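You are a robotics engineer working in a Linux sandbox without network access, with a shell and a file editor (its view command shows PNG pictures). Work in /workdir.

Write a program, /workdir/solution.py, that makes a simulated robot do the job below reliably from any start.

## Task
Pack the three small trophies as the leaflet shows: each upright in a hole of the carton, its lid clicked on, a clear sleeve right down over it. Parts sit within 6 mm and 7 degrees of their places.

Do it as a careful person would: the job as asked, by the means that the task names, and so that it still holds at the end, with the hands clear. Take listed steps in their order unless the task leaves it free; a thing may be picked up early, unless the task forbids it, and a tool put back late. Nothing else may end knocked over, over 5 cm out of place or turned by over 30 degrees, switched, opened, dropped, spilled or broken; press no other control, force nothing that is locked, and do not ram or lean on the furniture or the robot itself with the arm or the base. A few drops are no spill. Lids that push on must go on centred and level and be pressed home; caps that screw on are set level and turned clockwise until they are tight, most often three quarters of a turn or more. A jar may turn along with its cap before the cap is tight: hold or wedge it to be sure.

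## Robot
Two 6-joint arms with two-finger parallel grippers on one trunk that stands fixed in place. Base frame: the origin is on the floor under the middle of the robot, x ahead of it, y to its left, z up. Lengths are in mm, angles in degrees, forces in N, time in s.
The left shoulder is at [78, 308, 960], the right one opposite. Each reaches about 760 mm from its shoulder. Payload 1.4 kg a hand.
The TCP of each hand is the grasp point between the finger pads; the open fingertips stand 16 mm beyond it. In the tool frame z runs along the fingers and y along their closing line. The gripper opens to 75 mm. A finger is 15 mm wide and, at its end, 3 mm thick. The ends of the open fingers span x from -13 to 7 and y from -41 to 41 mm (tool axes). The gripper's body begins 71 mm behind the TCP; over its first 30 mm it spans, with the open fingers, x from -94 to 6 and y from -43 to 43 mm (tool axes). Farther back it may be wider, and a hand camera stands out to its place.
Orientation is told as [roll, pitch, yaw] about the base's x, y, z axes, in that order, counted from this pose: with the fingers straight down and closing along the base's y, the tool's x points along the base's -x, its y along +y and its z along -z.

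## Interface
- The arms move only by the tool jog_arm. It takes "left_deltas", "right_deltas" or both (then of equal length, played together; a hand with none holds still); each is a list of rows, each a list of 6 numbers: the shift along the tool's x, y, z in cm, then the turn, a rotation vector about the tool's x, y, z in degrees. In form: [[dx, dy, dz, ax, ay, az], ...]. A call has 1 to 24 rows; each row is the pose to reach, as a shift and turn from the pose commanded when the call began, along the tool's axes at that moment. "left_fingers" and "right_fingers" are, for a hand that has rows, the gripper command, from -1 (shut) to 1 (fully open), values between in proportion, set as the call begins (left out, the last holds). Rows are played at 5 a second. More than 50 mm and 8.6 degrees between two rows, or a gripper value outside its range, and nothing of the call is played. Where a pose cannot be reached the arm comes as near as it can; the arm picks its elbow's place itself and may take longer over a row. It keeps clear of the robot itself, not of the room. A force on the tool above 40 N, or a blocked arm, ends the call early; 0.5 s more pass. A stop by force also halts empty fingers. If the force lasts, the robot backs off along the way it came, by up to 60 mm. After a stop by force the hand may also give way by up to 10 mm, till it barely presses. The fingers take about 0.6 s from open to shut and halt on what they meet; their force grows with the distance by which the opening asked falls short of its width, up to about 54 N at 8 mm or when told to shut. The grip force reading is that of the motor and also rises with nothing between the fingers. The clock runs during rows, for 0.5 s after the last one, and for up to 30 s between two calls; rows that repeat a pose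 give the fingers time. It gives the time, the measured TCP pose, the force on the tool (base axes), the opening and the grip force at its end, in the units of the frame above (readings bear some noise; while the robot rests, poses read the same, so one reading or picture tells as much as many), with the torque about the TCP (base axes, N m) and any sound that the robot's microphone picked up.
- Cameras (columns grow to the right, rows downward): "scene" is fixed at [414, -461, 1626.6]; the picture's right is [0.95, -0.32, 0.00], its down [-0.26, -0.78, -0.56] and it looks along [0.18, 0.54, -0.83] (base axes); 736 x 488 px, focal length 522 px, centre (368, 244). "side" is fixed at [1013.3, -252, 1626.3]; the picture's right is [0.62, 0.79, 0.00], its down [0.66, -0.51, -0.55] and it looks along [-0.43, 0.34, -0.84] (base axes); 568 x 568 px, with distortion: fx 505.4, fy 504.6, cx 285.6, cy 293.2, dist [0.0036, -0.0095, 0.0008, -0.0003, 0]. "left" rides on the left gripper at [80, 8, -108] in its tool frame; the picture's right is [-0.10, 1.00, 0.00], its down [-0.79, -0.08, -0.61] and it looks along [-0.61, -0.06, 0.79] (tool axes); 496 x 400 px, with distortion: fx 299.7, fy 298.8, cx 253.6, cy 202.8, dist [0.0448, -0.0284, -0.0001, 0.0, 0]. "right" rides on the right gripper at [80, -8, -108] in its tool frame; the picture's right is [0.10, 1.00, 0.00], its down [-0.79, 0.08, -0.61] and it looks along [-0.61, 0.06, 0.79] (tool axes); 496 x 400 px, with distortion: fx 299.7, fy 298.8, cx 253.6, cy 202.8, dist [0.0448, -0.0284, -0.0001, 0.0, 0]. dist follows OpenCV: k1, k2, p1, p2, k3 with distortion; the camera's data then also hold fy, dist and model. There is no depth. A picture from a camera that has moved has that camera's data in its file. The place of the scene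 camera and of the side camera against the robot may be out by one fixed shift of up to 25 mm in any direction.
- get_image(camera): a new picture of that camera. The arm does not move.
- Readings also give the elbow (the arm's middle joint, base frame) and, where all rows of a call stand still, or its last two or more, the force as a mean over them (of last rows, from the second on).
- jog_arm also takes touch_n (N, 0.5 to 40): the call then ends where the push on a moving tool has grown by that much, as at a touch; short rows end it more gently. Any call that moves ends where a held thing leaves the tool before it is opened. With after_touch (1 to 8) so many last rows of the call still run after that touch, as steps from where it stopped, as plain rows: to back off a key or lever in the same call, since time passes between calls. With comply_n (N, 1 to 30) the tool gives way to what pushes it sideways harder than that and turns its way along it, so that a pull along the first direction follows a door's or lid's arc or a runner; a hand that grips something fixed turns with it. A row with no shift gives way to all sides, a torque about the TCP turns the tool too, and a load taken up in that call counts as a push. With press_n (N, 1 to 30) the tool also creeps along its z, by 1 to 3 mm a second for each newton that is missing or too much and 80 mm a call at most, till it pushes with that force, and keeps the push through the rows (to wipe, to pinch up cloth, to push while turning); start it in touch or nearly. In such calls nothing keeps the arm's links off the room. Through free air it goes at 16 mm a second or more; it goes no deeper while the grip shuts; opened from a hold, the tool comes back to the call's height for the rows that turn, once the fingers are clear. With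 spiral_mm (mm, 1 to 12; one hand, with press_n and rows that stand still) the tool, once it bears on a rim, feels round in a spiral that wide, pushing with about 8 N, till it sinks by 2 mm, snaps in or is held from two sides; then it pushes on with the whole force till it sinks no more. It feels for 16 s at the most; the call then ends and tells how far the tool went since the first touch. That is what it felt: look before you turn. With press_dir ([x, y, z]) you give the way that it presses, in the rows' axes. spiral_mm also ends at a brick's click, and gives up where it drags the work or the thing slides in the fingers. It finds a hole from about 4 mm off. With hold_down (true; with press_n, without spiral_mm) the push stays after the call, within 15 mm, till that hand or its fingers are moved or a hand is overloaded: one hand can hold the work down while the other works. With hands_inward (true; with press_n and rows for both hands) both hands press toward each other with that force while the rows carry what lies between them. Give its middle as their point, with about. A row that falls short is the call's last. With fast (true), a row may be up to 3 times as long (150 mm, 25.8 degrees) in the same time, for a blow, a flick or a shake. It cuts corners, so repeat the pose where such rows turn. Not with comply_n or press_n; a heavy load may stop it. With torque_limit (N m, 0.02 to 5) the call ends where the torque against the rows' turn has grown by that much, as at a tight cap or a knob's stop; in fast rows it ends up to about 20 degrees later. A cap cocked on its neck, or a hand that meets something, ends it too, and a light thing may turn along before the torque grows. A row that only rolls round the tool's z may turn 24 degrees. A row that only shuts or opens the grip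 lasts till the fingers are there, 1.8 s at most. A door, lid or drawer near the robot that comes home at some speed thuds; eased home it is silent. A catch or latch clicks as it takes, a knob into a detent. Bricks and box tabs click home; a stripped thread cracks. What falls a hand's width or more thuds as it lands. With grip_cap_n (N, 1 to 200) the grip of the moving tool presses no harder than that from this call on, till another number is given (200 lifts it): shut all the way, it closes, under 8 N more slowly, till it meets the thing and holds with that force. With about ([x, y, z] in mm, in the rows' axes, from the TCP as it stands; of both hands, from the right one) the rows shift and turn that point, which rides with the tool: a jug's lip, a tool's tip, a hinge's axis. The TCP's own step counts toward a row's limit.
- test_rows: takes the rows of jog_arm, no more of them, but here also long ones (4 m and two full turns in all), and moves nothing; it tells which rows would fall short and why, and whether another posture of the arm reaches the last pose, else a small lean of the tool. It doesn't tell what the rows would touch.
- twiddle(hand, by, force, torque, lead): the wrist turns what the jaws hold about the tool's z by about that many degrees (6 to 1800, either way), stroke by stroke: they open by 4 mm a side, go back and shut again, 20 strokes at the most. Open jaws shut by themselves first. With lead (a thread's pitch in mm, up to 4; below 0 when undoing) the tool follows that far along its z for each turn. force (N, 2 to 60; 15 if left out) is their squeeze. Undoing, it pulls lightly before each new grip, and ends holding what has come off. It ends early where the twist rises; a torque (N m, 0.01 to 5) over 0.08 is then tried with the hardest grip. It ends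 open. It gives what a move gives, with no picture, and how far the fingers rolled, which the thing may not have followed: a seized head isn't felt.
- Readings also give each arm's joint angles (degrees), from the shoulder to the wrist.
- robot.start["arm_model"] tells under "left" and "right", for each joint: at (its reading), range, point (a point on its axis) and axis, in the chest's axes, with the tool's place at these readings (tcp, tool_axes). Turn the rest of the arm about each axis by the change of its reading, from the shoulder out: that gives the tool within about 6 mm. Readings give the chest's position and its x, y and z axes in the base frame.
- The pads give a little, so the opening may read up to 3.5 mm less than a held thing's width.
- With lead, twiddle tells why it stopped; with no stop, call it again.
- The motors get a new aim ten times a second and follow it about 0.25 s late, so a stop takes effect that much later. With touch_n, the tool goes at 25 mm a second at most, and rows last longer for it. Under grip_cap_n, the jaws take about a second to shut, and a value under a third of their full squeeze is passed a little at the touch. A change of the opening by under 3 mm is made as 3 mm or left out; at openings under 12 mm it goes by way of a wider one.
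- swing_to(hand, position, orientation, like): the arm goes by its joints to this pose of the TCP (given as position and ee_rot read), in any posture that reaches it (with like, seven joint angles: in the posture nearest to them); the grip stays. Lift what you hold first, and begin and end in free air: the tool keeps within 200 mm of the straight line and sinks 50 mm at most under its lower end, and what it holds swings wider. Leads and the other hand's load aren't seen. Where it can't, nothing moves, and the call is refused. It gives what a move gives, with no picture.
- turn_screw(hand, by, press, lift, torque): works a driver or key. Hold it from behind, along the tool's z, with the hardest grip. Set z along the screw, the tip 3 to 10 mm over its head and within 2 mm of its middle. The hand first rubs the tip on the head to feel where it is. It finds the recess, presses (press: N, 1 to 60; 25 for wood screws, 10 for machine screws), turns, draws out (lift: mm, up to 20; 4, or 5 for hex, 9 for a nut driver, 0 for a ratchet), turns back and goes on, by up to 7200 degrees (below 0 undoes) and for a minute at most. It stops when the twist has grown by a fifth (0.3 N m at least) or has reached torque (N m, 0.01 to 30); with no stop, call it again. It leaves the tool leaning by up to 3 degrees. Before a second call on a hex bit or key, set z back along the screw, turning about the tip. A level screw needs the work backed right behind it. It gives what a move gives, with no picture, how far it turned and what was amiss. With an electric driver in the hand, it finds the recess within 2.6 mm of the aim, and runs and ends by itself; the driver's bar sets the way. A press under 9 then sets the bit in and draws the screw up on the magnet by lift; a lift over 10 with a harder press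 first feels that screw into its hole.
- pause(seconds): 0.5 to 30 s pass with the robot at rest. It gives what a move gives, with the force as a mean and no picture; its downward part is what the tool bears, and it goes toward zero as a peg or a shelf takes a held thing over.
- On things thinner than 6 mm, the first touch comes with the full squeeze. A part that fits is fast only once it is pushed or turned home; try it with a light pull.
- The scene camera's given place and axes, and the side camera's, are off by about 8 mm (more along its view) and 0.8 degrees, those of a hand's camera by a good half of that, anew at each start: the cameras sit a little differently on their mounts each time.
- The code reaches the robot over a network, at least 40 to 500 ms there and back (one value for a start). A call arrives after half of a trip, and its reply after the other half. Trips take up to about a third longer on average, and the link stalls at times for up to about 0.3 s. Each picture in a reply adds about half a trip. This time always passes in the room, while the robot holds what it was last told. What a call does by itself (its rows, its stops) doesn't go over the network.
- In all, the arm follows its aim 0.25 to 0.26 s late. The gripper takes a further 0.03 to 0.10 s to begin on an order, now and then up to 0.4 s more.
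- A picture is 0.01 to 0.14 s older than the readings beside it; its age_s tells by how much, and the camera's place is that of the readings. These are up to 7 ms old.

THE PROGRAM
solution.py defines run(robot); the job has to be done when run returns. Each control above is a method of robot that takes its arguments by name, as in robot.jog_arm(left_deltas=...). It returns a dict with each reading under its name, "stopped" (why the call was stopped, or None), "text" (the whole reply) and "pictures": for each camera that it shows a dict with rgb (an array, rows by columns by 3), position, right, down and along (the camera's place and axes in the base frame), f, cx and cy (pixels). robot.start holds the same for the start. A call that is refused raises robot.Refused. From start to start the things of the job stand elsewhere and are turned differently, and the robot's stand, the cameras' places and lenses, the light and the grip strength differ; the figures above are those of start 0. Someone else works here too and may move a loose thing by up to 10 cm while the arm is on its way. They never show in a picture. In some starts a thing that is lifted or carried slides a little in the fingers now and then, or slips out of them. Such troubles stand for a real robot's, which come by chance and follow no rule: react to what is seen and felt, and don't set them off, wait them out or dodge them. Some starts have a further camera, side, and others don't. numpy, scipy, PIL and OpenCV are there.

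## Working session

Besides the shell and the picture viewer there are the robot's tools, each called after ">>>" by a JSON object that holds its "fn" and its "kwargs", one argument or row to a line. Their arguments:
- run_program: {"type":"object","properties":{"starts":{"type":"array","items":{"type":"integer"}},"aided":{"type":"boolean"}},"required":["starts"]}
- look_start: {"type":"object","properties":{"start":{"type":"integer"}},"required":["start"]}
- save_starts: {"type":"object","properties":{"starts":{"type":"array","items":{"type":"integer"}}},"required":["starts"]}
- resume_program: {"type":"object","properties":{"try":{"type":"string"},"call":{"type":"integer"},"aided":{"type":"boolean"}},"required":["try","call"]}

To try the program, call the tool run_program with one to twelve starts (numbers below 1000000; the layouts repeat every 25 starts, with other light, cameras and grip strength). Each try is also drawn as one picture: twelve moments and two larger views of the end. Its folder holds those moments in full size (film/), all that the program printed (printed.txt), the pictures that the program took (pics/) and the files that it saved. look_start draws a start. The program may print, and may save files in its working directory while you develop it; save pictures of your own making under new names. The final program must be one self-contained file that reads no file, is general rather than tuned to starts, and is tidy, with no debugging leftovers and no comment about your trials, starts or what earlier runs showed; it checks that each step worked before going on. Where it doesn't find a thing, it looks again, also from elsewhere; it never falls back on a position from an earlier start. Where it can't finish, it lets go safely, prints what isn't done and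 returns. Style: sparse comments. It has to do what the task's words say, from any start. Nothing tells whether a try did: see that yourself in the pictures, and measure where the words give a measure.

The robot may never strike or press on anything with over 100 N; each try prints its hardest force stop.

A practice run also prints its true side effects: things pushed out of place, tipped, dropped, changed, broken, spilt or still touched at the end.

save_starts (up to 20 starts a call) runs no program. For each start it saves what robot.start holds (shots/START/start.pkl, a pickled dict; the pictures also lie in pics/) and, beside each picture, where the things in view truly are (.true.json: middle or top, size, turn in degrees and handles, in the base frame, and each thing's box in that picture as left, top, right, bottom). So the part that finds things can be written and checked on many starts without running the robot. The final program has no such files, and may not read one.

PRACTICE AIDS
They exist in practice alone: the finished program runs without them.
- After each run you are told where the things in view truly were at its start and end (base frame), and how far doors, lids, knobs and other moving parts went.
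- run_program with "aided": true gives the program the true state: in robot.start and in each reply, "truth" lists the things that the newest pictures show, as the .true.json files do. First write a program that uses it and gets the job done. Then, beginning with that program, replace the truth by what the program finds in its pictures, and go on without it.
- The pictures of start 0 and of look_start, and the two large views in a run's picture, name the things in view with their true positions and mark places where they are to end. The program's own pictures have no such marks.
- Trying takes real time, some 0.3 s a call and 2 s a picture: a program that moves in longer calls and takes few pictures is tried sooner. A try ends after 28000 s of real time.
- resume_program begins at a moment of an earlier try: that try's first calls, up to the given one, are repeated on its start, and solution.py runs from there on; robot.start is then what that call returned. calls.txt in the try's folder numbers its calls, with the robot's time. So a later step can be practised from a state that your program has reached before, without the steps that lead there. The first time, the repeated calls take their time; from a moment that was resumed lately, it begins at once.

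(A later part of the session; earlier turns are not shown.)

```bash
cd /workdir && cat src/c_calib.py src/d_see.py
```

```text
# ---------------------------------------------------------------- pictures and calibration

def camera_frame(picture):
    axes = np.array([picture["right"], picture["down"], picture["along"]]).T
    return pose(Rotation.from_matrix(axes).as_matrix(), picture["position"])


def sample(image, pixels, how=cv2.INTER_LINEAR):
    if pixels.size == 0:
        return np.zeros(pixels.shape[:-1] + image.shape[2:])
    flat = np.nan_to_num(pixels).reshape(-1, pixels.shape[-2], 2).astype(np.float32)
    return cv2.remap(image, flat, None, how).reshape(pixels.shape[:-1] + image.shape[2:])


def ramp(value, low, high):
    return np.clip((value - low) / (high - low), 0, 1)


GREEN, GOLD, BLUE, BROWN, CLEAR, EDGE = range(6)


class View:
    """An undistorted picture of a hand camera, with the state of both arms as it was taken."""

    def __init__(self, picture, arm, other):
        self.lens = np.array([[picture["f"], 0, picture["cx"] - 0.5], [0, picture.get("fy", picture["f"]), picture["cy"] - 0.5], [0, 0, 1]])
        raw = np.ascontiguousarray(picture["rgb"], np.uint8)
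        self.rgb, self.covered = (cv2.undistort(a, self.lens, np.array(picture.get("dist", np.zeros(5)))) for a in (raw, np.ones_like(raw[..., 0])))
        arm.note(camera_frame(picture) @ inv(arm.nominal_mount))
        self.arm, self.bent, self.gap = arm, arm.bent, arm.gap
        self.other_state = other, other.bent, other.gap
        self.spots = self.cached = None

    @property
    def frame(self):
        return self.arm.forward(self.bent + self.arm.offsets) @ self.arm.mount

    @property
    def other(self):
        arm, bent, gap = self.other_state
        return arm, bent + arm.offsets, gap

    def imagined(self, q, gap):
        """A stand-in for the view from another posture, good for telling what would be in sight."""
        view, other = copy.copy(self), self.other_state[0]
        view.bent, view.gap, view.other_state = q - self.arm.offsets, gap, (other, other.bent, other.gap)
        view.cached = None, None, view.free(2).astype(np.float32)
        return view

    def pixels(self, seen):
        return (seen @ self.lens.T)[..., :2] / np.maximum(seen[..., 2:], 1e-3)

    def project(self, points):
        return self.pixels(place(inv(self.frame), points))

    def rays(self, pixels):
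        return unit(vec(pixels[..., 0], pixels[..., 1], 1) @ inv(self.lens).T @ self.frame[:3, :3].T)

    def on_plane(self, pixels, height):
        eye, rays = self.frame[:3, 3], self.rays(pixels)
        return eye + rays * (height - eye[2]) / np.minimum(rays[..., 2:], -1e-3)

    def free(self, margin):
        """Mask of the pixels that the camera's own hand leaves free."""
        mask = np.zeros(self.rgb.shape[:2], np.uint8)
        mask[1:-1, 1:-1] = 1
        blocks = [vec(*grid([-94, 7], [-62, 62], [-64, -90]))]
        for s, i in itertools.product((-1, 1), range(len(FINGER_Z) - 1)):
            blocks.append(np.vstack([vec([7, 7, -FINGER_BACK[k]], s * (self.gap / 2 + np.array([0, FINGER_THICK[k], 0])), FINGER_Z[k])
                                     for k in (i, i + 1)]))
        for block in blocks:
            corners = self.pixels(place(inv(self.arm.mount), block))
            cv2.fillConvexPoly(mask, cv2.convexHull(corners.round().astype(np.int32)), 0)
        mask[1:] = np.minimum.accumulate(mask[1:], 0)
        return cv2.erode(mask * self.covered, np.ones((2 * margin + 1,) * 2, np.uint8))

    def layers(self):
        """The smoothed picture, how well each pixel matches each colour, and the free mask."""
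        if self.cached is None:
            smooth, free = cv2.GaussianBlur(self.rgb.astype(np.float32), (0, 0), 0.7), self.free(2)
            top = smooth.max(2)
            grey = (top - smooth.min(2) < 0.3 * top) & (top > 60) & (top < 240) & (free > 0)
            cast = np.median(smooth[grey] / smooth[grey].mean(1, keepdims=True), 0) if grey.sum() > 2000 else 1
            r, g, b = np.moveaxis(smooth / cast, -1, 0)
            warm = (np.minimum(r, g) - b) / (top + 15)
            colours = [ramp((g - r - 0.1 * b) / (g + 12), 0.1, 0.3),
                       np.maximum(ramp(warm, 0.2, 0.38) * ramp(r / (g + 1), 0.85, 0.97), ramp(r, 235, 250) * ramp(warm, 0.03, 0.12)),
                       ramp((b - np.maximum(r, g)) / (b + 12), 0.12, 0.35),
                       ramp((r - b) / (r + 12), 0.1, 0.3),
                       cv2.GaussianBlur(np.clip(8 * (b - r) / (b + r + 20), -2, 2), (0, 0), 1)]
            self.cached = smooth, np.dstack(colours).astype(np.float16), free.astype(np.float32)
        return self.cached

    def colour(self, which):
        return self.layers()[1][..., which].astype(np.float32)

    def edges(self):
        """For each pixel a complex number: how clear an edge is there, and twice the heading of its level normal."""
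        green = self.layers()[0][..., 1]
        (rows, columns), (down, right) = np.indices(green.shape), np.gradient(green)
        normal = vec(right, down, -right * columns - down * rows) @ (self.lens @ self.frame[:3, :3].T @ [1, 1j, 0])
        steep = right ** 2 + down ** 2
        return steep / (steep + (1 + 0.01 * green) ** 2) * normal ** 2 / (np.abs(normal) ** 2 + 1e-9)

    def features(self):
        if self.spots is None:
            sift = cv2.SIFT_create(900, contrastThreshold=0.012, enable_precise_upscale=True)
            points, marks = sift.detectAndCompute(cv2.cvtColor(self.rgb, cv2.COLOR_RGB2GRAY), self.free(8))
            keep = [i for i, p in enumerate(points) if p.size < 9]
            self.spots = np.array([points[i].pt for i in keep]).reshape(-1, 2)
            self.marks = np.sqrt(marks[keep] / marks[keep].sum(1, keepdims=True)) if keep else np.zeros((0, 128))
        return self.spots, self.marks


class Calibration:
    """Finds joint offsets and camera mounts that make the hand cameras' pictures agree with each other."""

    SPREAD = np.tile([0.5, 1, 1, 5, 5, 5, 6, 6, 10, 0.6, 0.6, 0.6, 5, 8, 5, 0.2, 0.2, 0.01], 2)
    # The outer edge of a finger as its camera sees it: height along the tool's z, thickness.
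    FINGER_EDGE = np.array([[12, 2.3], [-13, 6.9], [-44, 20.1], [-54, 23.45]])

    def __init__(self, arms):
        self.arms, self.views, self.matches, self.finger_edges = arms, [], [], {}

    def add(self, view):
        spots, marks = view.features()
        if len(spots) < 10:
            return
        starts = np.cumsum([0] + [len(v.spots) for v in self.views])
        rays, eye, mine = view.rays(spots), view.frame[:3, 3], np.arange(len(spots))
        for start, earlier in zip(starts, self.views):
            base = eye - earlier.frame[:3, 3]
            likeness = marks @ earlier.marks.T
            theirs = likeness.argmax(1)
            best, good = likeness[mine, theirs], likeness.argmax(0)[theirs] == mine
            likeness[mine, theirs] = 0
            good &= 1 - best < 0.55 * (1 - likeness.max(1))
            good &= np.abs((unit(np.cross(base, rays)) * earlier.rays(earlier.spots[theirs])).sum(1)) < 0.2
            if good.sum() >= 6 and norm(base) > 15:
                self.matches.append(np.c_[starts[-1] + mine[good], start + theirs[good]])
        self.views.append(view)

    def measure_fingers(self, arm, views):
        """Places the camera on its hand by the open fingers, which stand out in the mean of many pictures."""
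        mean = cv2.GaussianBlur(np.mean([v.rgb.max(2) for v in views], 0).astype(np.float32), (0, 0), 0.7)
        edge = np.vstack([np.linspace(a, b, 12)[1:-1] for a, b in zip(self.FINGER_EDGE, self.FINGER_EDGE[1:])])
        slope = np.repeat(np.diff(self.FINGER_EDGE, axis=0), 10, 0)
        half, pixels = views[0].gap / 2, views[0].pixels
        points = np.vstack([vec(7, s * (half + edge[:, 1]), edge[:, 0]) for s in (-1, 1)] + [vec(7, [-half - 0.5, half + 0.5] * 3, 13.8)])
        tangents = unit(np.vstack([vec(0, slope[:, 1], s * slope[:, 0]) for s in (-1, 1)] + [vec(0, np.ones(6), 0)]))

        def outline(error):
            to_camera = inv(arm.nominal_mount @ from_step(error))
            at = pixels(place(to_camera, points))
            return at, unit(pixels(place(to_camera, points + tangents)) - at)[..., ::-1] * [1, -1]

        errors = vec(*grid(np.arange(-14, 14.1, 1), np.arange(-14, 14.1, 1), np.arange(-24, 24.1, 2)), 0, 0, 0)
        at, normals = outline(errors)
        error = errors[np.tanh((sample(mean, at + 3 * normals) - sample(mean, at - 3 * normals)) / 40).sum(1).argmax()]
        for reach in (5, 2.5):
            at, normals = outline(error)
            steps = np.arange(-reach, reach + 0.01, 0.1)
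            lines = at[:, None] + normals[:, None] * steps[:, None]
            rise = sample(mean, lines + normals[:, None], cv2.INTER_CUBIC) - sample(mean, lines - normals[:, None], cv2.INTER_CUBIC)
            found = at + normals * steps[rise.argmax(1), None]

            def misses(error, found=found, normals=normals):
                return ((outline(error)[0] - found) * normals).sum(-1)

            for _ in range(4):
                miss = misses(error)
                slopes = (misses(error + 1e-3 * np.eye(6)[:3]) - miss).T * 1e3
                weights = 1 / (1 + (3 * miss / reach) ** 2)
                error = error - np.r_[np.linalg.solve(slopes.T * weights @ slopes, slopes.T * weights @ miss), 0, 0, 0]
        if np.median(np.abs(misses(error))) < 0.8:
            arm.mount_error, self.finger_edges[arm] = error, misses

    def solve(self, new_views, gates):
        """Bundle adjustment; `gates` are the shrinking pixel errors up to which a match counts."""
        for view in new_views:
            self.add(view)
        if not self.matches:
            raise Trouble("the hand cameras' pictures have nothing in common")
        matches = np.vstack(self.matches)
        owner = np.repeat(np.arange(len(self.views)), [len(v.spots) for v in self.views])
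        seen = np.vstack([(v.spots - v.lens[:2, 2]) / np.diag(v.lens)[:2] for v in self.views])
        bent, side = np.array([v.bent for v in self.views]), np.array([self.arms.index(v.arm) for v in self.views])
        x = np.concatenate([np.r_[arm.offsets, arm.mount_error, arm.base_error] for arm in self.arms])

        def cameras(x):
            out = np.zeros((len(bent), 4, 4))
            for k, (arm, own) in enumerate(zip(self.arms, x.reshape(2, -1))):
                arm.correct(own)
                out[side == k] = arm.forward(bent[side == k] + arm.offsets) @ arm.mount
            return out

        for gate in gates:
            frames = cameras(x)[owner]
            rays, eyes = unit(np.einsum("nij,nj->ni", frames[:, :3, :3], vec(*seen.T, 1))), frames[:, :3, 3]
            first, second = (np.cross(eyes[matches[:, 0]] - eyes[matches[:, 1]], rays[m]) for m in matches.T)
            off = 300 * (first * rays[matches[:, 1]]).sum(1) / np.sqrt((first ** 2 + second ** 2).sum(1))
            good = matches[np.abs(off) < gate]
            if len(good) < 30:
                raise Trouble("the hand cameras' pictures do not agree")
            if gate > 4:
                used, track = good.ravel(), np.repeat(np.arange(len(good)), 2)
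            else:
                labels = connected_components(sparse.coo_matrix((np.ones(len(good)), good.T), (len(seen),) * 2), directed=False)[1]
                used = np.unique(good)
                track = np.unique(labels[used], return_inverse=True)[1]
            gather = sparse.csr_matrix((np.ones(len(used)), (track, np.arange(len(used)))))

            def per_track(square, right):
                square, right = ((gather @ a.reshape(len(used), -1)).reshape(-1, *a.shape[1:]) for a in (square, right))
                return np.linalg.solve(square + 1e-9 * np.eye(3), right)[track]

            def reproject(x):
                frames = cameras(x)[owner[used]]
                local = np.einsum("nji,nj->ni", frames[:, :3, :3], points - frames[:, :3, 3])
                return 300 * (local[:, :2] / local[:, 2:] - seen[used]), local

            across, pull = np.eye(3) - rays[used, :, None] * rays[used, None, :], np.ones((len(used), 1, 1))
            for _ in range(4):
                points = per_track(across * pull, across @ eyes[used, :, None] * pull)[..., 0]
                miss, local = reproject(x)
                trust = (local[:, 2] > 80) * (local[:, 2] < 4000) / (1 + (miss ** 2).sum(1) / (gate / 3) ** 2)
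                pull = (trust * (300 / np.maximum(local[:, 2], 80)) ** 2 + 1e-6)[:, None, None]
            by_point = np.concatenate([np.tile(np.eye(2), (len(used), 1, 1)), -(local[:, :2] / local[:, 2:])[..., None]], -1)
            by_point = 300 / local[:, 2, None, None] * by_point @ frames[used, :3, :3].transpose(0, 2, 1)
            system = np.stack([(reproject(x + e)[0] - miss) * 1e3 for e in 1e-3 * np.eye(len(x))] + [miss], -1)
            by_point, system = (a * np.sqrt(trust)[:, None, None] for a in (by_point, system))
            flipped = by_point.transpose(0, 2, 1)
            rows = [(system - by_point @ per_track(flipped @ by_point, flipped @ system)).reshape(-1, len(x) + 1), np.c_[np.eye(len(x)), x] / self.SPREAD[:, None]]
            for arm, misses in self.finger_edges.items():
                own = 18 * self.arms.index(arm) + np.arange(6, 12)
                edge = misses(x[own])
                block = np.zeros((len(edge), len(x) + 1))
                block[:, own], block[:, -1] = (misses(x[own] + 1e-3 * np.eye(6)) - edge).T * 1e3, edge
                rows.append(block / np.sqrt(1 + edge ** 2)[:, None])
            rows = np.vstack(rows)
            x -= np.linalg.solve(rows[:, :-1].T @ rows[:, :-1], rows[:, :-1].T @ rows[:, -1])
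        cameras(x)
        return np.median(norm(miss, axis=1)), trust.sum()


# ---------------------------------------------------------------- finding things

# What is seen of the turned parts: lower height, its radius, upper height, its radius, colour.
SURFACES = {
    "trophy": [(0, 8, 3, 8, GOLD), (3, 6.5, 22, 6.5, GOLD), (22, 8, 26, 8, GOLD), (26, 8, 60, 17, None), (60, 17, 108, 20, None), (108, 18, 149, 21.2, GREEN)],
    "lid": [(0, 18, 4, 18, None), (4, 24, 8.5, 24, GOLD), (8.5, 19.5, 11.5, 19.5, GOLD), (11.5, 14.5, 14.5, 14.5, GOLD),
            (14.5, 9, 17.5, 9, GOLD), (17.5, 4, 21, 4, None), (21, 7, 33.5, 7, GOLD), (33.5, 6.5, 37.5, 2, GOLD)],
    "sleeve": [(0, 34.6, 160, 34.6, CLEAR)],
}
SQUARE = np.array([(1, 0, 0), (0, 1, 0), (-1, 0, 0), (0, -1, 0)], float)


def radial(angles):
    return vec(np.cos(np.radians(angles)), np.sin(np.radians(angles)), 0)


def edge(points, tangents, outward, colour):
    return np.hstack([*np.broadcast_arrays(points, tangents, outward), np.full((len(points), 1), colour)])


def ring(centre, radius, colour):
    out = radial(np.linspace(0, 360, int(8 + 1.3 * radius), endpoint=False))
    return edge(centre + radius * out, np.cross(UP, out), out, colour)


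def side_of(centre, half, out, colour, spacing, inset, side=1):
    way = np.cross(UP, out)
    reach = np.abs(way) @ half - inset
    return edge(centre + half * out + way * np.linspace(-reach, reach, int(2 * reach / spacing))[:, None], way, side * out, colour)


def outline(kind, eye):
    """The edges of a thing that show from an eye: points, their normals square to the line of sight, colours."""
    edges = []
    if kind == "crate":
        edges = [side_of(52 * UP, vec(142, 107, 0), out, BLUE, 10, 30) for out in SQUARE]
    elif kind == "carton":
        for out in SQUARE:
            half = vec(123, 42, 0)
            edges.append(side_of(UP * CARTON_TOP * (out @ (eye - half * out) < 0), half, out, BROWN, 12, 5))
            for cell in CELLS:
                behind = out @ (eye - cell) > CELL_HALF
                edges.append(side_of(cell + UP * (CARTON_TOP if behind else CELL_FLOOR), vec(CELL_HALF, CELL_HALF, 0), out, BROWN, 9, 8, -1))
        edges += [ring(cell + HOLE_MOUTH * UP, HOLE_RADIUS, BROWN) for cell in CELLS]
    else:
        for z0, r0, z1, r1, colour in (s for s in SURFACES[kind] if s[4] is not None):
            slope = (r1 - r0) / (z1 - z0)
            spread = np.degrees(np.arccos(np.clip((r0 + slope * (eye[2] - z0)) / norm(eye[:2]), -1, 1)))
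            heights = np.linspace(0, z1 - z0, 2 + int(2 * (z1 - z0 - 2) ** 0.5))[1:-1, None]
            for out in radial(heading(eye) + np.array([-spread, spread])):
                edges.append(edge(r0 * out + z0 * UP + heights * (UP + slope * out), UP + slope * out, out, colour))
            edges += [ring(z0 * UP, r0, colour), ring(z1 * UP, r1, colour)]
    points, tangents, outward, colours = np.split(np.vstack(edges), [3, 6, 9], 1)
    sight, colours = unit(points - eye), colours[:, 0].astype(int)
    normals = unit(np.cross(tangents, sight))
    normals *= np.sign((normals * outward).sum(1, keepdims=True))
    if kind == "crate":
        points, shown = points + 8 * normals, normals[:, 2] > -0.3
    elif kind == "carton":
        top = points + sight * ((CARTON_TOP - points[:, 2]) / np.minimum(sight[:, 2], -1e-3))[:, None]
        top[:, 0] -= CELL_PITCH * np.round(points[:, 0] / CELL_PITCH)
        shown = (np.abs(points[:, :2]) > [122, 41]).any(1) | (np.abs(top[:, :2]).max(1) < CELL_HALF + 0.1)
    else:
        profile = np.array([s[:4] for s in SURFACES[kind]], float).reshape(-1, 2)
        rays = (points + 0.3 * normals)[:, None] + sight[:, None] * np.arange(-60, 61, 1.5)[:, None]
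        inside = norm(rays[..., :2], axis=-1) < np.interp(rays[..., 2], *profile.T, -1, -1)
        near_rim = (points[:, 2] == profile[-1, 0]) & (eye[2] > profile[-1, 0] + 15) & (kind != "lid") & inside.any(1)
        colours[near_rim] = EDGE
        shown = ~inside.any(1) | near_rim
    return points[shown], normals[shown], colours[shown]


def edge_candidates(view, points, normals, colours, reach):
    """The best few edges across each outline point: their offsets along its normal, and how well they suit it."""
    smooth = view.layers()[0]
    offsets = np.arange(-reach, reach + 0.01, 0.2 if reach < 6 else 0.4)
    lines = view.project(points[:, None] + normals[:, None] * offsets[:, None])
    across = unit(lines[:, -1] - lines[:, 0])[:, None]
    sideways = across[..., ::-1] * [1, -1]
    inner, outer = (sum(sample(smooth, lines + s * across + t * sideways) for t in (-1.5, 0, 1.5)) / 3 for s in (-0.75, 0.75))
    step = ndimage.gaussian_filter1d(norm(outer - inner, axis=-1), 1.2)
    suits = np.full(step.shape, 0.7)
    for colour in set(colours) - {EDGE}:
        own, layer = colours == colour, view.colour(colour)
        depths = (-2, -5) if colour == GREEN else (-2.2,)
        within = np.max([sample(layer, lines[own] + d * across[own]) for d in depths], 0)
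        suits[own] = np.clip((0.6 if colour == CLEAR else 0.2) + 1.5 * (within - sample(layer, lines[own] + 2.2 * across[own])), 0.05, 1)
    merit = suits * step ** 2 / (step ** 2 + (5 + 0.02 * (inner + outer).mean(-1)) ** 2) * sample(view.layers()[2], lines)
    merit[:, 1:-1] *= (step[:, 1:-1] > step[:, :-2]) & (step[:, 1:-1] >= step[:, 2:])
    best = 1 + np.argsort(-merit[:, 1:-1], 1)[:, :4]
    return offsets[best], np.take_along_axis(merit, best, 1)


def hidden(eye, points, things, arm, q, gap):
    """Which points lie behind one of the things or an arm."""
    rays = points[..., None, :] + (eye - points)[..., None, :] * np.linspace(0.12, 0.97, 26)[:, None] ** 2
    blocked = arm.distance(rays, q, gap) < 4
    for thing in things:
        near = norm(rays - thing.middle, axis=-1) < (85 if thing.kind in SHAPES else 200)
        if near.any():
            blocked[near] |= thing.distance(rays[near]) < 0.5
    return blocked.any(-1)


def in_sight(thing, view, others):
    """The part of a thing's outline that a view shows, in the base frame."""
    eye = view.frame[:3, 3]
    points, normals, colours = outline(thing.kind, place(inv(thing.frame), eye)[0])
    points, normals = place(thing.frame, points), normals @ thing.frame[:3, :3].T
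    shown = sample(view.layers()[2], view.project(points)) > 0.99
    if shown.any():
        shown[shown] = ~hidden(eye, points[shown], [t for t in others if t is not thing and {t.kind, thing.kind} != {"sleeve"}], *view.other)
    return points[shown], normals[shown], colours[shown]


def roam(thing, views, prior, others):
    """Draws frames round the expected one and closes in on those that have the thing's colours just within its outline."""
    expected, pivot, spread = prior
    tests = []
    for view in views:
        points, normals, colours = in_sight(thing, view, others)
        for colour in set(colours) - {EDGE}:
            own = colours == colour
            spots = np.vstack([points[own] + depth * normals[own] for depth in (-5, -1.5, 1.5, 5)])
            tests.append((view, view.colour(colour) * view.layers()[2], spots, np.repeat([1, 1, -1, -1], own.sum())))
    if not tests:
        return
    draw, mean, scatter = np.random.default_rng(0), np.zeros(6), np.diag(np.square(spread))
    for count in (500, 300, 200, 150, 100):
        steps = draw.multivariate_normal(mean, scatter, count)
        moves = pivot @ from_step(steps) @ inv(pivot)
        score = sum(sample(layer, view.pixels(place(inv(view.frame) @ moves, spots))) @ signs for view, layer, spots, signs in tests)
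        best = steps[np.argsort(((steps / spread) ** 2).sum(1) - score)[:15]]
        mean, scatter = best[:4].mean(0), np.cov(best.T) + np.diag(np.square(spread)) / 400
    thing.frame = pivot @ from_step(mean) @ inv(pivot) @ expected


def fit(things, views, priors, others, reach, starts=1):
    """Moves things till their outlines lie on edges of the pictures, rates each match and returns a score for the whole.

    A prior is the expected frame, a pivot frame and the spread of the shift and turn about that pivot.
    Every view but the first may be off by a small shift of its own, and in each an outline may look a little wider.
    """
    swells = [0.6] * len(things)
    spread = np.concatenate([p[2] for p in priors] + [[0.01] * 3 + swells] + [[1.2] * 3 + swells] * (len(views) - 1))
    state, rows = np.zeros(len(spread)), []
    for k, (thing, (expected, pivot, _)) in enumerate(zip(things, priors)):
        state[6 * k:6 * k + 6] = to_step(inv(pivot) @ thing.frame @ inv(expected) @ pivot)
        centre = (thing.frame @ inv(expected) @ pivot)[:3, 3]
        thing.match = thing.seen = 0
        for j, view in enumerate(views):
            points, normals, colours = in_sight(thing, view, others)
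            if len(points) > 5:
                slopes = np.zeros((len(points), len(spread)))
                slopes[:, 6 * k:6 * k + 6] = np.hstack([normals @ pivot[:3, :3], np.radians(np.cross(points - centre, normals)) @ pivot[:3, :3]])
                own = slopes[:, 6 * len(things) + (3 + len(things)) * j:]
                own[:, :3], own[:, 3 + k] = normals, 1
                noise = np.hypot(0.4, norm(points - view.frame[:3, 3], axis=1) / 400)
                rows.append((slopes, noise, np.full(len(points), k), *edge_candidates(view, points, normals, colours, reach)))
    if not rows:
        return -np.inf
    slopes, noise, owner, offsets, merits = (np.concatenate(column) for column in zip(*rows))
    guesses = np.random.default_rng(0).normal(size=(starts, len(spread))) * spread
    guesses *= np.minimum(1, np.linspace(0, 0.7 * reach, starts) / np.sqrt(np.mean((guesses @ slopes.T) ** 2, 1)))[:, None]
    stray, share = 0.15, 0.3
    for blur in reach * np.array([0.2, 0.2, 0.14, 0.1, 0.07, 0.05, 0.03, 0, 0, 0]):
        variance = noise ** 2 + blur ** 2
        likely = merits * np.exp(-(offsets - (guesses @ slopes.T)[..., None]) ** 2 / (2 * variance[:, None]))
        weights = share * likely / ((stray + likely.sum(-1)) * variance)[..., None]
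        system = slopes.T * weights.sum(-1)[:, None] @ slopes + np.diag(spread ** -2)
        guesses = np.linalg.solve(system, ((weights * offsets).sum(-1) @ slopes - state / spread ** 2)[..., None])[..., 0]
    scores = share * np.log1p(likely.max(-1) / stray).sum(1) - (((state + guesses) / spread) ** 2).sum(1) / 2
    best = scores.argmax()
    for k, (thing, (expected, pivot, _)) in enumerate(zip(things, priors)):
        thing.frame = pivot @ from_step((state + guesses[best])[6 * k:6 * k + 6]) @ inv(pivot) @ expected
        normals, hits = slopes[owner == k, 6 * k:6 * k + 3], likely[best, owner == k].max(-1)
        # The match is that of the direction in which the outline fits worst.
        met = normals.T * hits @ normals + 8 * np.eye(3) * hits.sum() / (len(hits) + 20)
        thing.seen, thing.match = len(hits), linalg.eigvalsh(met, normals.T @ normals + 8 * np.eye(3))[0]
    return scores[best]


def probes(kind):
    """Groups of points at which a colour speaks for a thing (positive weight) or against it."""
    round_ = radial(np.arange(0, 360, 12))
    across = (round_ @ [1, -1j, 0]) ** 2
    if kind == "crate":
        rim = np.vstack([side_of(52 * UP, vec(138, 103, 0), out, BLUE, 30, 20)[:, :3] for out in SQUARE])
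        return [(rim, BLUE, 1), (rim * [1.2, 1.26, 1], BLUE, -1)]
    if kind == "carton":
        walls = np.vstack([vec(*grid(np.linspace(-110, 110, 8), [-40.5, 40.5]), 30), vec(*grid(np.linspace(-121.5, 121.5, 4), [-25, 0, 25]), 30)])
        return [(walls, BROWN, 1), ((CELLS[:, None] + 24 * round_[::5] + 30 * UP).reshape(-1, 3), BROWN, -1)]
    if kind == "trophy":
        heights, widths = np.array([2, 12, 24, 38, 52, 66, 80, 100]), np.array([4, 3, 4, 8, 13, 16, 18, 17])
        return [(vec(0, *grid([-12, 0, 12], [110, 128, 145])), GREEN, 0.7), (vec(0, [-30, -30, -10, 10, 30, 30], [120, 145, 160, 160, 145, 120]), GREEN, -0.4),
                *[(vec(0, s * widths, heights), BROWN, 0.3) for s in (-1, 0, 1)], *[(vec(0, s * (widths + 17), heights), BROWN, -0.3) for s in (-1, 1)]]
    if kind == "lid":
        return [(14 * round_[::2] + 10 * UP, GOLD, 0.7), (36 * round_[::2] + 10 * UP, GOLD, -0.7), (23 * round_ + 5 * UP, EDGE, across)]
    return [(33.5 * round_ + z * UP, EDGE, across) for z in (1, 55, 105, SLEEVE_HEIGHT - 2)]


def search(kind, views, stances, others, count, corner, extent):
    """The likeliest frames of a thing within an area, given the heights and turns that it may rest in."""
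    cell = 3.0
    size = tuple(int(e / cell) for e in extent)
    height, width = views[0].rgb.shape[:2]
    pixels, weights = vec(np.arange(4, width, 8), np.arange(4, height, 8)[:, None]), {}
    for view in views:
        steepness = np.maximum(-view.rays(pixels)[..., 2], 0)
        ground = view.on_plane(pixels[steepness > 0.4], corner[2, 3] + 25)
        steepness[steepness > 0.4] *= ~hidden(view.frame[:3, 3], ground, others, *view.other)
        weights[view] = view.layers()[2] * cv2.resize(np.float32(ramp(steepness, 0.3, 1) ** 2), (width, height))

    @functools.cache
    def layer(view, colour):
        values = view.edges() if colour == EDGE else view.colour(colour)
        return cv2.blur(np.float32(vec(values.real, values.imag, 1)), (3, 3)) * weights[view][..., None]

    @functools.cache
    def plan(colour, level):
        total, floor = 0, corner @ shift(z=level)
        for view in views:
            warp = view.lens @ (inv(view.frame) @ floor)[:3, [0, 1, 3]] * [cell, cell, 1]
            above = view.frame[2, 3] > floor[2, 3] + 30
            total += cv2.warpPerspective(layer(view, colour), warp, size, flags=cv2.INTER_LINEAR | cv2.WARP_INVERSE_MAP) * above
        return (total[..., 0] + 1j * total[..., 1]) / (total[..., 2] + (0.5 if colour == EDGE else 0.1))

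    sectors = 12 if kind == "trophy" else 1
    best, which = np.zeros((sectors, *size[::-1]), np.float32), np.zeros((sectors, *size[::-1]), int)
    for i, stance in enumerate(stances):
        score, sector = 0, i * sectors // len(stances)
        for points, colour, weight in probes(kind):
            turned = np.exp(-2j * np.radians(heading((corner @ stance)[:3, 0]))) if colour == EDGE else 1
            shares = np.full(len(points), turned * weight / len(points), np.complex64)
            for (x, y, z), share in zip(np.round(place(stance, points) / [cell, cell, 5]).astype(int), shares):
                score += np.roll((share * plan(colour, 5 * z)).real, (-y, -x), (0, 1))
        which[sector, score > best[sector]] = i
        best[sector] = np.maximum(best[sector], score)
    peaks = np.argwhere((best == ndimage.maximum_filter(best, (3, 13, 13), mode="wrap")) & (best > 0.1))
    return [corner @ shift(cell * x, cell * y) @ stances[which[k, y, x]] for k, y, x in sorted(peaks, key=lambda p: -best[tuple(p)])[:count]]


def resting(thing, slide, rise=1.5):
    """The prior of a thing that may have slid about on what it rests on."""
    tilt = 2.0 if thing.kind == "trophy" or lean(thing.frame) > 20 else 0.5
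    return thing.frame, shift(*thing.middle if lean(thing.frame) > 20 else thing.frame[:3, 3]), [slide, slide, rise, tilt, tilt, slide / 2]


def gripped(arm, slack=0.6):
    """The prior of a held thing, which may have slid and swung but stays midway between the pads."""
    centre = along(arm.hold, along(inv(arm.hold), 6)[2])
    return arm.tool @ shift(y=-centre[1]) @ arm.hold, arm.tool @ shift(z=6), [4, slack, 4, 1.5, 6, 1.5]


def locate(thing, views, prior, others, reach=8):
    """Fits a thing as if it had hardly moved and from where its colours lead, and keeps the better."""
    results, (expected, pivot, spread) = [], prior
    for favour, assumed in ((4, (expected, pivot, 0.3 * np.array(spread))), (0, prior)):
        thing.frame = expected
        if not favour:
            roam(thing, views, prior, others)
        fit([thing], views, [assumed], others, reach, 20)
        results.append((fit([thing], views, [assumed], others, 4) + favour, thing.frame, thing.match, thing.seen))
    _, thing.frame, thing.match, thing.seen = max(results, key=lambda result: result[0])
```

```bash
cd /workdir && cat src/e_plan.py src/f_look.py
```

```text
# ---------------------------------------------------------------- planning

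def grip(height, tilt, azimuth=0.0, depth=0.0):
    """The tool in a part's frame: on its axis, closing across it, tilted away from pointing down it."""
    return shift(z=height) @ turn("z", azimuth) @ turn("y", 180 - np.asarray(tilt)) @ shift(z=depth)


def holds(height, tilts, depth):
    return grip(height, np.unique(np.r_[tilts, -np.array(tilts)]), 0, depth)


# Ways to hold a part: to set it in its place, and merely to carry it, by its top or low down.
SETTING_HOLDS = {"trophy": holds(141, range(0, 91, 5), -2), "lid": holds(32, range(0, 66, 3), -8), "sleeve": holds(147, range(0, 91, 5), -6)}
TOP_HOLDS = {"trophy": holds(141, range(40, 126, 5), -3)}
LOW_HOLDS = {"trophy": holds(13, range(70, 141, 5), -10)}
APPROACH, UNEXPLORED = 50.0, 925.0


def width(kind, hold):
    return 2 * np.interp(along(hold, 6)[2], *np.reshape(SHAPES[kind], (-1, 2)).T)


def opening(kind, hold):
    return min(width(kind, hold) + 20, OPEN)


def at_top(kind, grips):
    return grips[..., 2, 3] > 0.7 * SHAPES[kind][-1][2]


class Space:
    """What stands where, and how the arms get round it."""

    def __init__(self, arms):
        self.arms, self.things, self.bench, self.tray_top = arms, [], None, SLEEVE_HEIGHT + 15
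        self.random = np.random.default_rng(0)

    def other(self, arm):
        return self.arms[arm is self.arms[0]]

    def all(self, kind):
        return [t for t in self.things if t.kind == kind]

    def distance(self, points, skip=()):
        """Distance to the table, the robot's stand, the things and the unexplored space round them."""
        if self.bench is None:
            return points[..., 2] - UNEXPLORED
        x, y, z = np.moveaxis(place(inv(self.bench), points), -1, 0)
        out = np.minimum.reduce([z, outside(points[..., 0] - 135, points[..., 2] - 905), outside(points[..., 0] - 176, points[..., 2] - 848),
                                 outside(points[..., 0] - 110, np.abs(points[..., 1]) - 130),
                                 outside(440 - np.abs(x - 275), z - 75), outside(425 - x, z - self.tray_top),
                                 outside(x + 270, z - 220), outside(x - 340, 165 + 0.25 * z - y, z - 270)])
        for thing in self.things:
            if thing not in skip:
                near = norm(points - thing.middle, axis=-1) < (170 if thing.kind in SHAPES else 280)
                out[near] = np.minimum(out[near], thing.distance(points[near]))
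        return out

    def clearance(self, arm, q, gap=None, load=None, skip=(), alone=False):
        """The least distance of an arm and its load (thing, hold) from all else, for a stack of postures."""
        thing, hold = load or (arm.held, arm.hold)
        points, radii = arm.balls(q, arm.gap if gap is None else gap, place(hold, thing.skin()) if thing else np.zeros((0, 3)))
        distance = self.distance(points, [thing, *skip])
        if not alone:
            distance = np.minimum(distance, self.other(arm).distance(points))
        return (distance - radii).min(-1)

    def route(self, arm, goal, gap=None, margin=22.0):
        """Postures that lead to the goal; the margin shrinks toward ends that lie close to something."""
        ends = np.array([arm.q, goal])
        marks = vec([0, 87, -44, 0], 0, [0, -117, -166, 100])
        tight, at = self.clearance(arm, ends, gap), place(arm.forward(ends), marks)

        def free(q):
            away = norm(place(arm.forward(q), marks)[:, None] - at, axis=-1).max(-1)
            return self.clearance(arm, q, gap) > np.minimum((tight - 2 + 0.15 * away).min(1), margin)

        def joined(a, b):
            return free(np.linspace(a, b, 7)[1:-1]).all() and free(np.linspace(a, b, int(np.abs(a - b).sum() / 2.5) + 3)).all()

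        if joined(*ends):
            return [goal]
        tools = arm.forward(ends)
        back, up = grid([0, 40, 90], [0, 40, 90, 160])
        vias = [arm.inverse(shift(z=up) @ tool @ shift(z=-back)) for tool in tools]
        blend = ends[0] + self.random.random((240, 1)) * (ends[1] - ends[0])
        vias = np.vstack(vias + [blend + self.random.random((240, 1)) * self.random.normal([0, -35, 0, 0, 0, 0], [25, 20, 30, 40, 15, 15], (240, 6))])
        vias = vias[arm.room(vias) > 0]
        vias = vias[free(vias)]
        lengths = norm((vias[:, None] - ends) * [1, 1, 1, 0.6, 0.5, 0.3], axis=-1)
        reached = [[], []]
        for via in vias[np.argsort(lengths.sum(1))][:90]:
            sees = [joined(end, via) for end in ends]
            if all(sees):
                return [via, goal]
            for k in np.flatnonzero(sees):
                reached[k].append(via)
                for partner in reached[1 - k][-3:]:
                    if joined(via, partner):
                        return [partner, via, goal] if k else [via, partner, goal]
        if margin > 4:
            return self.route(arm, goal, gap, 0.4 * margin)
        raise NoWay(f"no free way for the {arm.side} arm")

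    def travel(self, arm, goal, gap=None):
        arm.follow(self.route(arm, goal, gap), 0.7 if arm.held else 1.0, gap)

    def park(self, arm):
        rest = np.array([-12, -15, 95, 60, 90, 0.0])
        if np.abs(arm.q - rest).max() > 3:
            self.travel(arm, rest)

    def viewpoint(self, view, points, distance, elevation, unlike=(), skip=(), busy=None):
        """A posture from which the view's camera shows the points, and from another side than the eyes `unlike`.

        `busy` are postures that the other arm is about to take.
        """
        arm, other, centre = view.arm, self.other(view.arm), points.mean(0)
        azimuth, rise, far, roll, up, aside = self.random.uniform([0, 12, -0.3, 0, -10, -22], [360, 85, 1.1, 360, 26, 22], (40000, 6)).T
        cameras = shift(*centre) @ grip(0, rise - 90, azimuth, -distance * np.exp(far)) @ turn("z", roll) @ turn("x", -up) @ turn("y", aside)
        q = arm.inverse(cameras @ inv(arm.mount))
        room = arm.room(q)
        able = room > 5
        cost = (3 * np.abs(far) + np.abs(rise - elevation) / 30 + norm(q - arm.q, axis=1) / 200 + 3 * np.exp(-np.abs(room) / 10))[able]
        cameras, q = cameras[able], q[able]
        if len(q) == 0:
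            return None
        cost += 8 * (1 - sample(view.free(12), view.pixels(place(inv(cameras), points))).mean(1))
        for eye in unlike:
            cost += 2.5 * (unit(cameras[:, :3, 3] - centre) @ unit(eye - centre)) ** 4
        order, busy, found = np.argsort(cost)[:3000], [other.q] if busy is None else busy, []
        for batch in np.array_split(order, 1 + len(order) // 200):
            batch = batch[self.clearance(arm, q[batch], OPEN) > 25]
            for posture in busy:
                balls, radii = arm.balls(q[batch], OPEN)
                batch = batch[(other.distance(balls, posture, OPEN) - radii).min(-1) > 30]
            for i in batch[:40]:
                blocked = hidden(cameras[i, :3, 3], points, [t for t in self.things if t not in skip], other, busy[0], other.gap)
                found.append((cost[i] + 8 * blocked.mean(), i))
            if len(found) >= 40:
                break
        return q[min(found)[1]] if found else None

    def rate(self, arm, thing, frame, grips, lift, straight=1.0):
        """For each hold on a part at this frame: its cost (infinite if it can't be done) and the best tool pose."""
        tools = frame @ turn("z", np.arange(0, 360, 4)) @ grips[:, None]
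        q = arm.inverse(np.array([tools, shift(z=lift) @ tools, tools @ shift(z=-APPROACH)]))
        room, roll = arm.room(q).min(0), np.abs(tools[..., 2, 1])
        cost = np.exp(-np.abs(room) / 15) + 3 * np.exp(-np.abs(room) / 5) + 8 * roll + straight * np.abs(q[0, ..., 4] - 90) / 80
        cost += sum(6 * np.exp(-(norm(q - posture, axis=-1).min(0) / 20) ** 2) for posture in arm.balked)
        able = (room > 0) & (roll < 0.45)
        cost[~able] = np.inf
        if able.any():
            clear = self.clearance(arm, q[:, able], opening(thing.kind, grips[0]), (None, None), [thing], alone=True)
            clear = (clear.T / [1, 2, 2]).min(1)
            cost[able] += np.where(clear > 0.5, 12 / (np.abs(clear) + 2), np.inf)
        return cost.min(1), tools[np.arange(len(grips)), cost.argmin(1)]

    def meeting(self, giver, grips, costs):
        """The poses of both tools at which the other hand can take the giver's part by one of these holds."""
        draw, count = self.random, 100000
        taker, part = self.other(giver), giver.held
        gap = max(opening(part.kind, hold) for hold in (grips[0], inv(giver.hold)))
        pairings = (giver.hold @ turn("z", np.arange(0, 360, 6)) @ grips[:, None]).reshape(-1, 4, 4)
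        balls = taker.hand_balls(gap)
        apart = np.min([(hand_distance(place(shift(z=a) @ pairings @ shift(z=-b), balls[:, :3]), gap) - balls[:, 3]).min(1)
                        for a, b in ((0, 0), (APPROACH, 0), (0, APPROACH))], 0)
        costs = np.where(apart > 10, np.repeat(costs, 60) + 25 / np.abs(apart), np.inf)
        if costs.min() == np.inf:
            return None
        liking = np.exp(costs.min() - costs)
        chosen = draw.choice(len(costs), count, p=liking / liking.sum())
        spots = draw.uniform([-80, -100, 100], [420, 130, 300], (count, 3))
        gives = (self.bench @ pose(position=spots) @ turn("z", draw.uniform(0, 360, count)) @ turn("y", draw.uniform(0, 170, count))
                 @ shift(z=-80) @ turn("z", draw.uniform(0, 360, count)) @ inv(giver.hold))
        takes = gives @ pairings[chosen]
        room = np.minimum(giver.room(giver.inverse(gives)), taker.room(taker.inverse(takes)))
        cost = np.where(room > 5, costs[chosen] + 2 * np.exp(-np.abs(room) / 15) + spots[:, 2] / 200, np.inf)
        for i in np.argsort(cost)[:min(400, np.isfinite(cost).sum())]:
            giving, taking = giver.inverse(gives[i] @ shift(z=[0, -APPROACH])), taker.inverse(takes[i] @ shift(z=[0, -APPROACH]))
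            points, radii = taker.balls(taking, gap)
            if (min(giver.room(giving).min(), taker.room(taking).min()) > 3
                    and all((giver.distance(points, q, gap) - radii * 1.15).min() > 8 for q in giving)
                    and self.clearance(giver, giving, gap, alone=True).min() > 20
                    and self.clearance(taker, taking, gap, skip=[part], alone=True).min() > 20):
                return gives[i], takes[i]
        return None


# ---------------------------------------------------------------- keeping track

PARTS = ("trophy", "lid", "sleeve")
WAYS = turn("z", np.arange(0, 360, 3))
LYING_TROPHY = shift(z=20) @ turn("y", 85.5) @ shift(z=-128)
# How each thing may rest on the bench: as it is supplied, then as it may lie after a fall.
STANCES = {
    "crate": [(shift(z=np.arange(-40, 41, 10))[:, None] @ WAYS[np.r_[-30:30]]).reshape(-1, 4, 4)],
    "carton": [WAYS[np.r_[-30:30]]],
    "trophy": [shift(z=6) @ WAYS @ LYING_TROPHY],
    "lid": [shift(z=[3]), shift(z=[CELL_FLOOR]), shift(z=20) @ WAYS[::6] @ turn("y", 123) @ shift(z=-8)],
    "sleeve": [shift(z=[3]), shift(z=SLEEVE_RADIUS) @ WAYS[:60] @ turn("y", 90) @ shift(z=-SLEEVE_HEIGHT / 2)],
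}
SWEEP = np.array([(0, 100, 60, 105, -20), (18, 85, 72, 75, 40), (-14, 100, 58, 90, 0), (24, 76, 70, 110, -50), (14, 84, 46, 80, 20)])
SWEEP_TURNS = {"left": np.array([-55, -25, 0, 25, 45]), "right": np.array([-15, 0, 18, 35, 52])}


class Scene(Space):
    """Finds the things with the hand cameras. The bench frame is where the crate first stood, x along the table."""

    def __init__(self, robot):
        super().__init__([Arm(robot, "left"), Arm(robot, "right")])
        self.robot, self.calibration, self.last_view = robot, Calibration(self.arms), {}
        self.carton = None

    def picture(self, arm):
        self.last_view[arm] = View(self.robot.get_image(camera=arm.side)["pictures"][arm.side], arm, self.other(arm))
        return self.last_view[arm]

    @property
    def area(self):
        return self.bench @ shift(-190, -270), (910, 540)

    def placed(self, kind, cell):
        return next((t for t in self.all(kind) if t.cell == cell), None)

    def seat(self, kind, cell):
        if kind == "lid":
            return self.placed("trophy", cell).frame @ shift(z=TROPHY_HEIGHT - LID_PLUG)
        return self.carton.frame @ shift(CELLS[cell, 0], 0, HOLE_FLOOR if kind == "trophy" else CELL_FLOOR)

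    def open_cells(self, kind):
        below = PARTS[:PARTS.index(kind)]
        return [cell for cell in range(3) if all(self.placed(k, cell) for k in below) and not self.placed(kind, cell)]

    def seated(self, part, cell):
        off = inv(self.seat(part.kind, cell)) @ part.frame
        return norm(off[:2, 3]) < 5 and -8 < off[2, 3] < 5 and lean(off) < 5

    def explore(self):
        """Calibrates the arms on pictures from high above the table, and finds the bench by the crate."""
        views = []
        for more in (0, 12, -12):
            for arm in self.arms:
                self.park(arm)
            for arm in self.arms:
                for q in np.c_[SWEEP_TURNS[arm.side] + more, SWEEP]:
                    self.travel(arm, q, OPEN)
                    views.append(self.picture(arm))
                self.park(arm)
                views.append(self.picture(arm))
                self.calibration.measure_fingers(arm, views[-6:])
            self.calibration.solve(views[-12:], [60, 30, 12, 6, 3, 2])
            self.things = self.seek("crate", views, 1, [], [], shift(60, 800, 740) @ turn("z", -90), (1500, 900))
            if self.things:
                self.bench = moved_onto(self.things[0].frame, shift(*self.things[0].frame[:3, 3]))
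                self.things += self.seek("lid", views, 3, [], self.things, *self.area)
                return
        raise Trouble("the crate is nowhere to be seen")

    def look_round(self, widely):
        """Pictures of each stretch of the bench from several sides, taken with the free hands."""
        spots = place(inv(self.bench), np.array([thing.middle for thing in self.things]))
        tray = spots[spots[:, 0] > 430, 1]
        tray = (tray.min() + tray.max()) / 2 if len(tray) else 30
        stretches = [(vec(*grid([-100, 0, 100], [-70, 0, 70]), 25), 280), (vec(*grid([190, 300, 410], [-70, 30]), 40), 280),
                     (vec(*grid([490, 600], tray + np.array([-120, 0, 120]), [15, 160])), 380)]
        views, eyes, free = [], [[], [], []], [arm for arm in self.arms if not arm.held]
        for arm in free:
            self.park(arm)
        self.tray_top = SLEEVE_HEIGHT + 15
        for arm in free:
            for k in [0, 0, 1, 1, 2] if arm.side == "left" else [2, 2, 2, 1, 1, 0]:
                points, distance = stretches[k]
                points = place(self.bench, points + widely * self.random.normal(0, [50, 70, 0], points.shape))
                parts = [t for t in self.things if t.kind in PARTS]
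                q = self.viewpoint(self.last_view[arm], points, distance + 60 * widely, 65, eyes[k], parts)
                if q is not None:
                    with contextlib.suppress(NoWay):
                        self.travel(arm, q, OPEN)
                        views.append(self.picture(arm))
                        eyes[k].append(views[-1].frame[:3, 3])
            self.park(arm)
        if len(views) < 2:
            raise Trouble("no free view of the bench")
        return views

    def seek(self, kind, views, count, guesses, known, corner, extent):
        """Up to `count` things of a kind, at the guessed frames or anywhere in an area."""
        found, tried = [], []
        for stances in STANCES[kind]:
            if len(found) >= count:
                break
            for frame in guesses + search(kind, views, stances, known, 2 * count + 1, corner, extent):
                tried.append(Thing(kind, frame))
                locate(tried[-1], views, resting(tried[-1], 8, 3 if kind in PARTS else 8), known, 16 if kind == "crate" else 8)
            found, guesses = [], []
            for thing in sorted(tried, key=lambda t: -t.evidence):
                core = np.array([thing.frame[:3, 3], thing.middle, 2 * thing.middle - thing.frame[:3, 3]])
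                if thing.evidence > 1 and all(t.distance(core).min() > 3 for t in found + known if t.kind == kind):
                    found.append(thing)
        return found[:count]

    def survey(self, widely=False):
        """Looks round and finds all things anew, but for those in hand and the trophies with their lids on."""
        views = self.look_round(widely)
        if self.carton is None:
            self.calibration.solve(views, [12, 6, 3, 2, 1.5, 1.5])
        area, held = self.area, [arm.held for arm in self.arms if arm.held]
        known = self.seek("crate", views, 1, [t.frame for t in self.all("crate")], held, *area) or self.all("crate")
        cartons = self.seek("carton", views, 1, [t.frame for t in self.all("carton")], [t for t in self.things if t is not self.carton], *area)
        if not cartons:
            raise Trouble("the carton is nowhere to be seen")
        earlier = [t for t in self.things if t not in held]
        for part in (t for t in earlier if t.cell is not None):
            part.frame = cartons[0].frame @ inv(self.carton.frame) @ part.frame
        capped = [t for t in earlier if t.cell is not None and t.kind != "sleeve" and self.placed("lid", t.cell)]
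        self.carton, self.things = cartons[0], known + cartons + held + capped
        for kind in ("sleeve", "trophy", "lid"):
            cells, former = self.open_cells(kind), [t for t in earlier if t.kind == kind and t not in capped]
            guesses = [self.seat(kind, cell) for cell in cells] + [t.frame for t in former if t.cell is None]
            for part in self.seek(kind, views, 3 - len(self.all(kind)), guesses, self.things, *area):
                part.cell = next((cell for cell in cells if kind != "lid" and self.seated(part, cell)), None)
                self.things.append(part)
            # What was out of sight this time is taken to be where it was last seen.
            for part in former:
                if part.evidence > 1 and len(self.all(kind)) < 3 and all(norm(t.middle - part.middle) > 30 for t in self.all(kind)):
                    self.things.append(part)
        self.tray_top = TRAY_RIM

    def watch(self, arm, posts=()):
        """Pictures of what an arm is doing: its own, and the other hand's from where it stands and from its other posts."""
        watcher = self.other(arm)
        views = [self.picture(watcher)]
        for q in [q for q in posts if np.abs(q - watcher.q).max() > 3]:
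            with contextlib.suppress(NoWay):
                self.travel(watcher, q, OPEN)
                views.append(self.picture(watcher))
        return [self.picture(arm), *views]

    def track(self, views, things, priors):
        """Measures things afresh, as seen from the first view; returns how far they lie from where they were thought."""
        before = [thing.frame for thing in things]
        for thing, prior in zip(things, priors):
            locate(thing, views, prior, self.things)
        fit(things, views, priors, self.things, 4)
        missing = [thing.kind for thing in things if thing.evidence < 1]
        for thing, frame in zip(things, before):
            if missing:
                thing.frame = frame
            elif thing is self.carton:
                for part in (t for t in self.things if t.cell is not None and t not in things):
                    part.frame = thing.frame @ inv(frame) @ part.frame
        if missing:
            raise Trouble(f"the {missing[0]} is not where it was")
        for arm in self.arms:
            if arm.held in things:
                arm.take(arm.held)
        return max(norm(thing.middle - Thing(thing.kind, frame).middle) for thing, frame in zip(things, before))
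```

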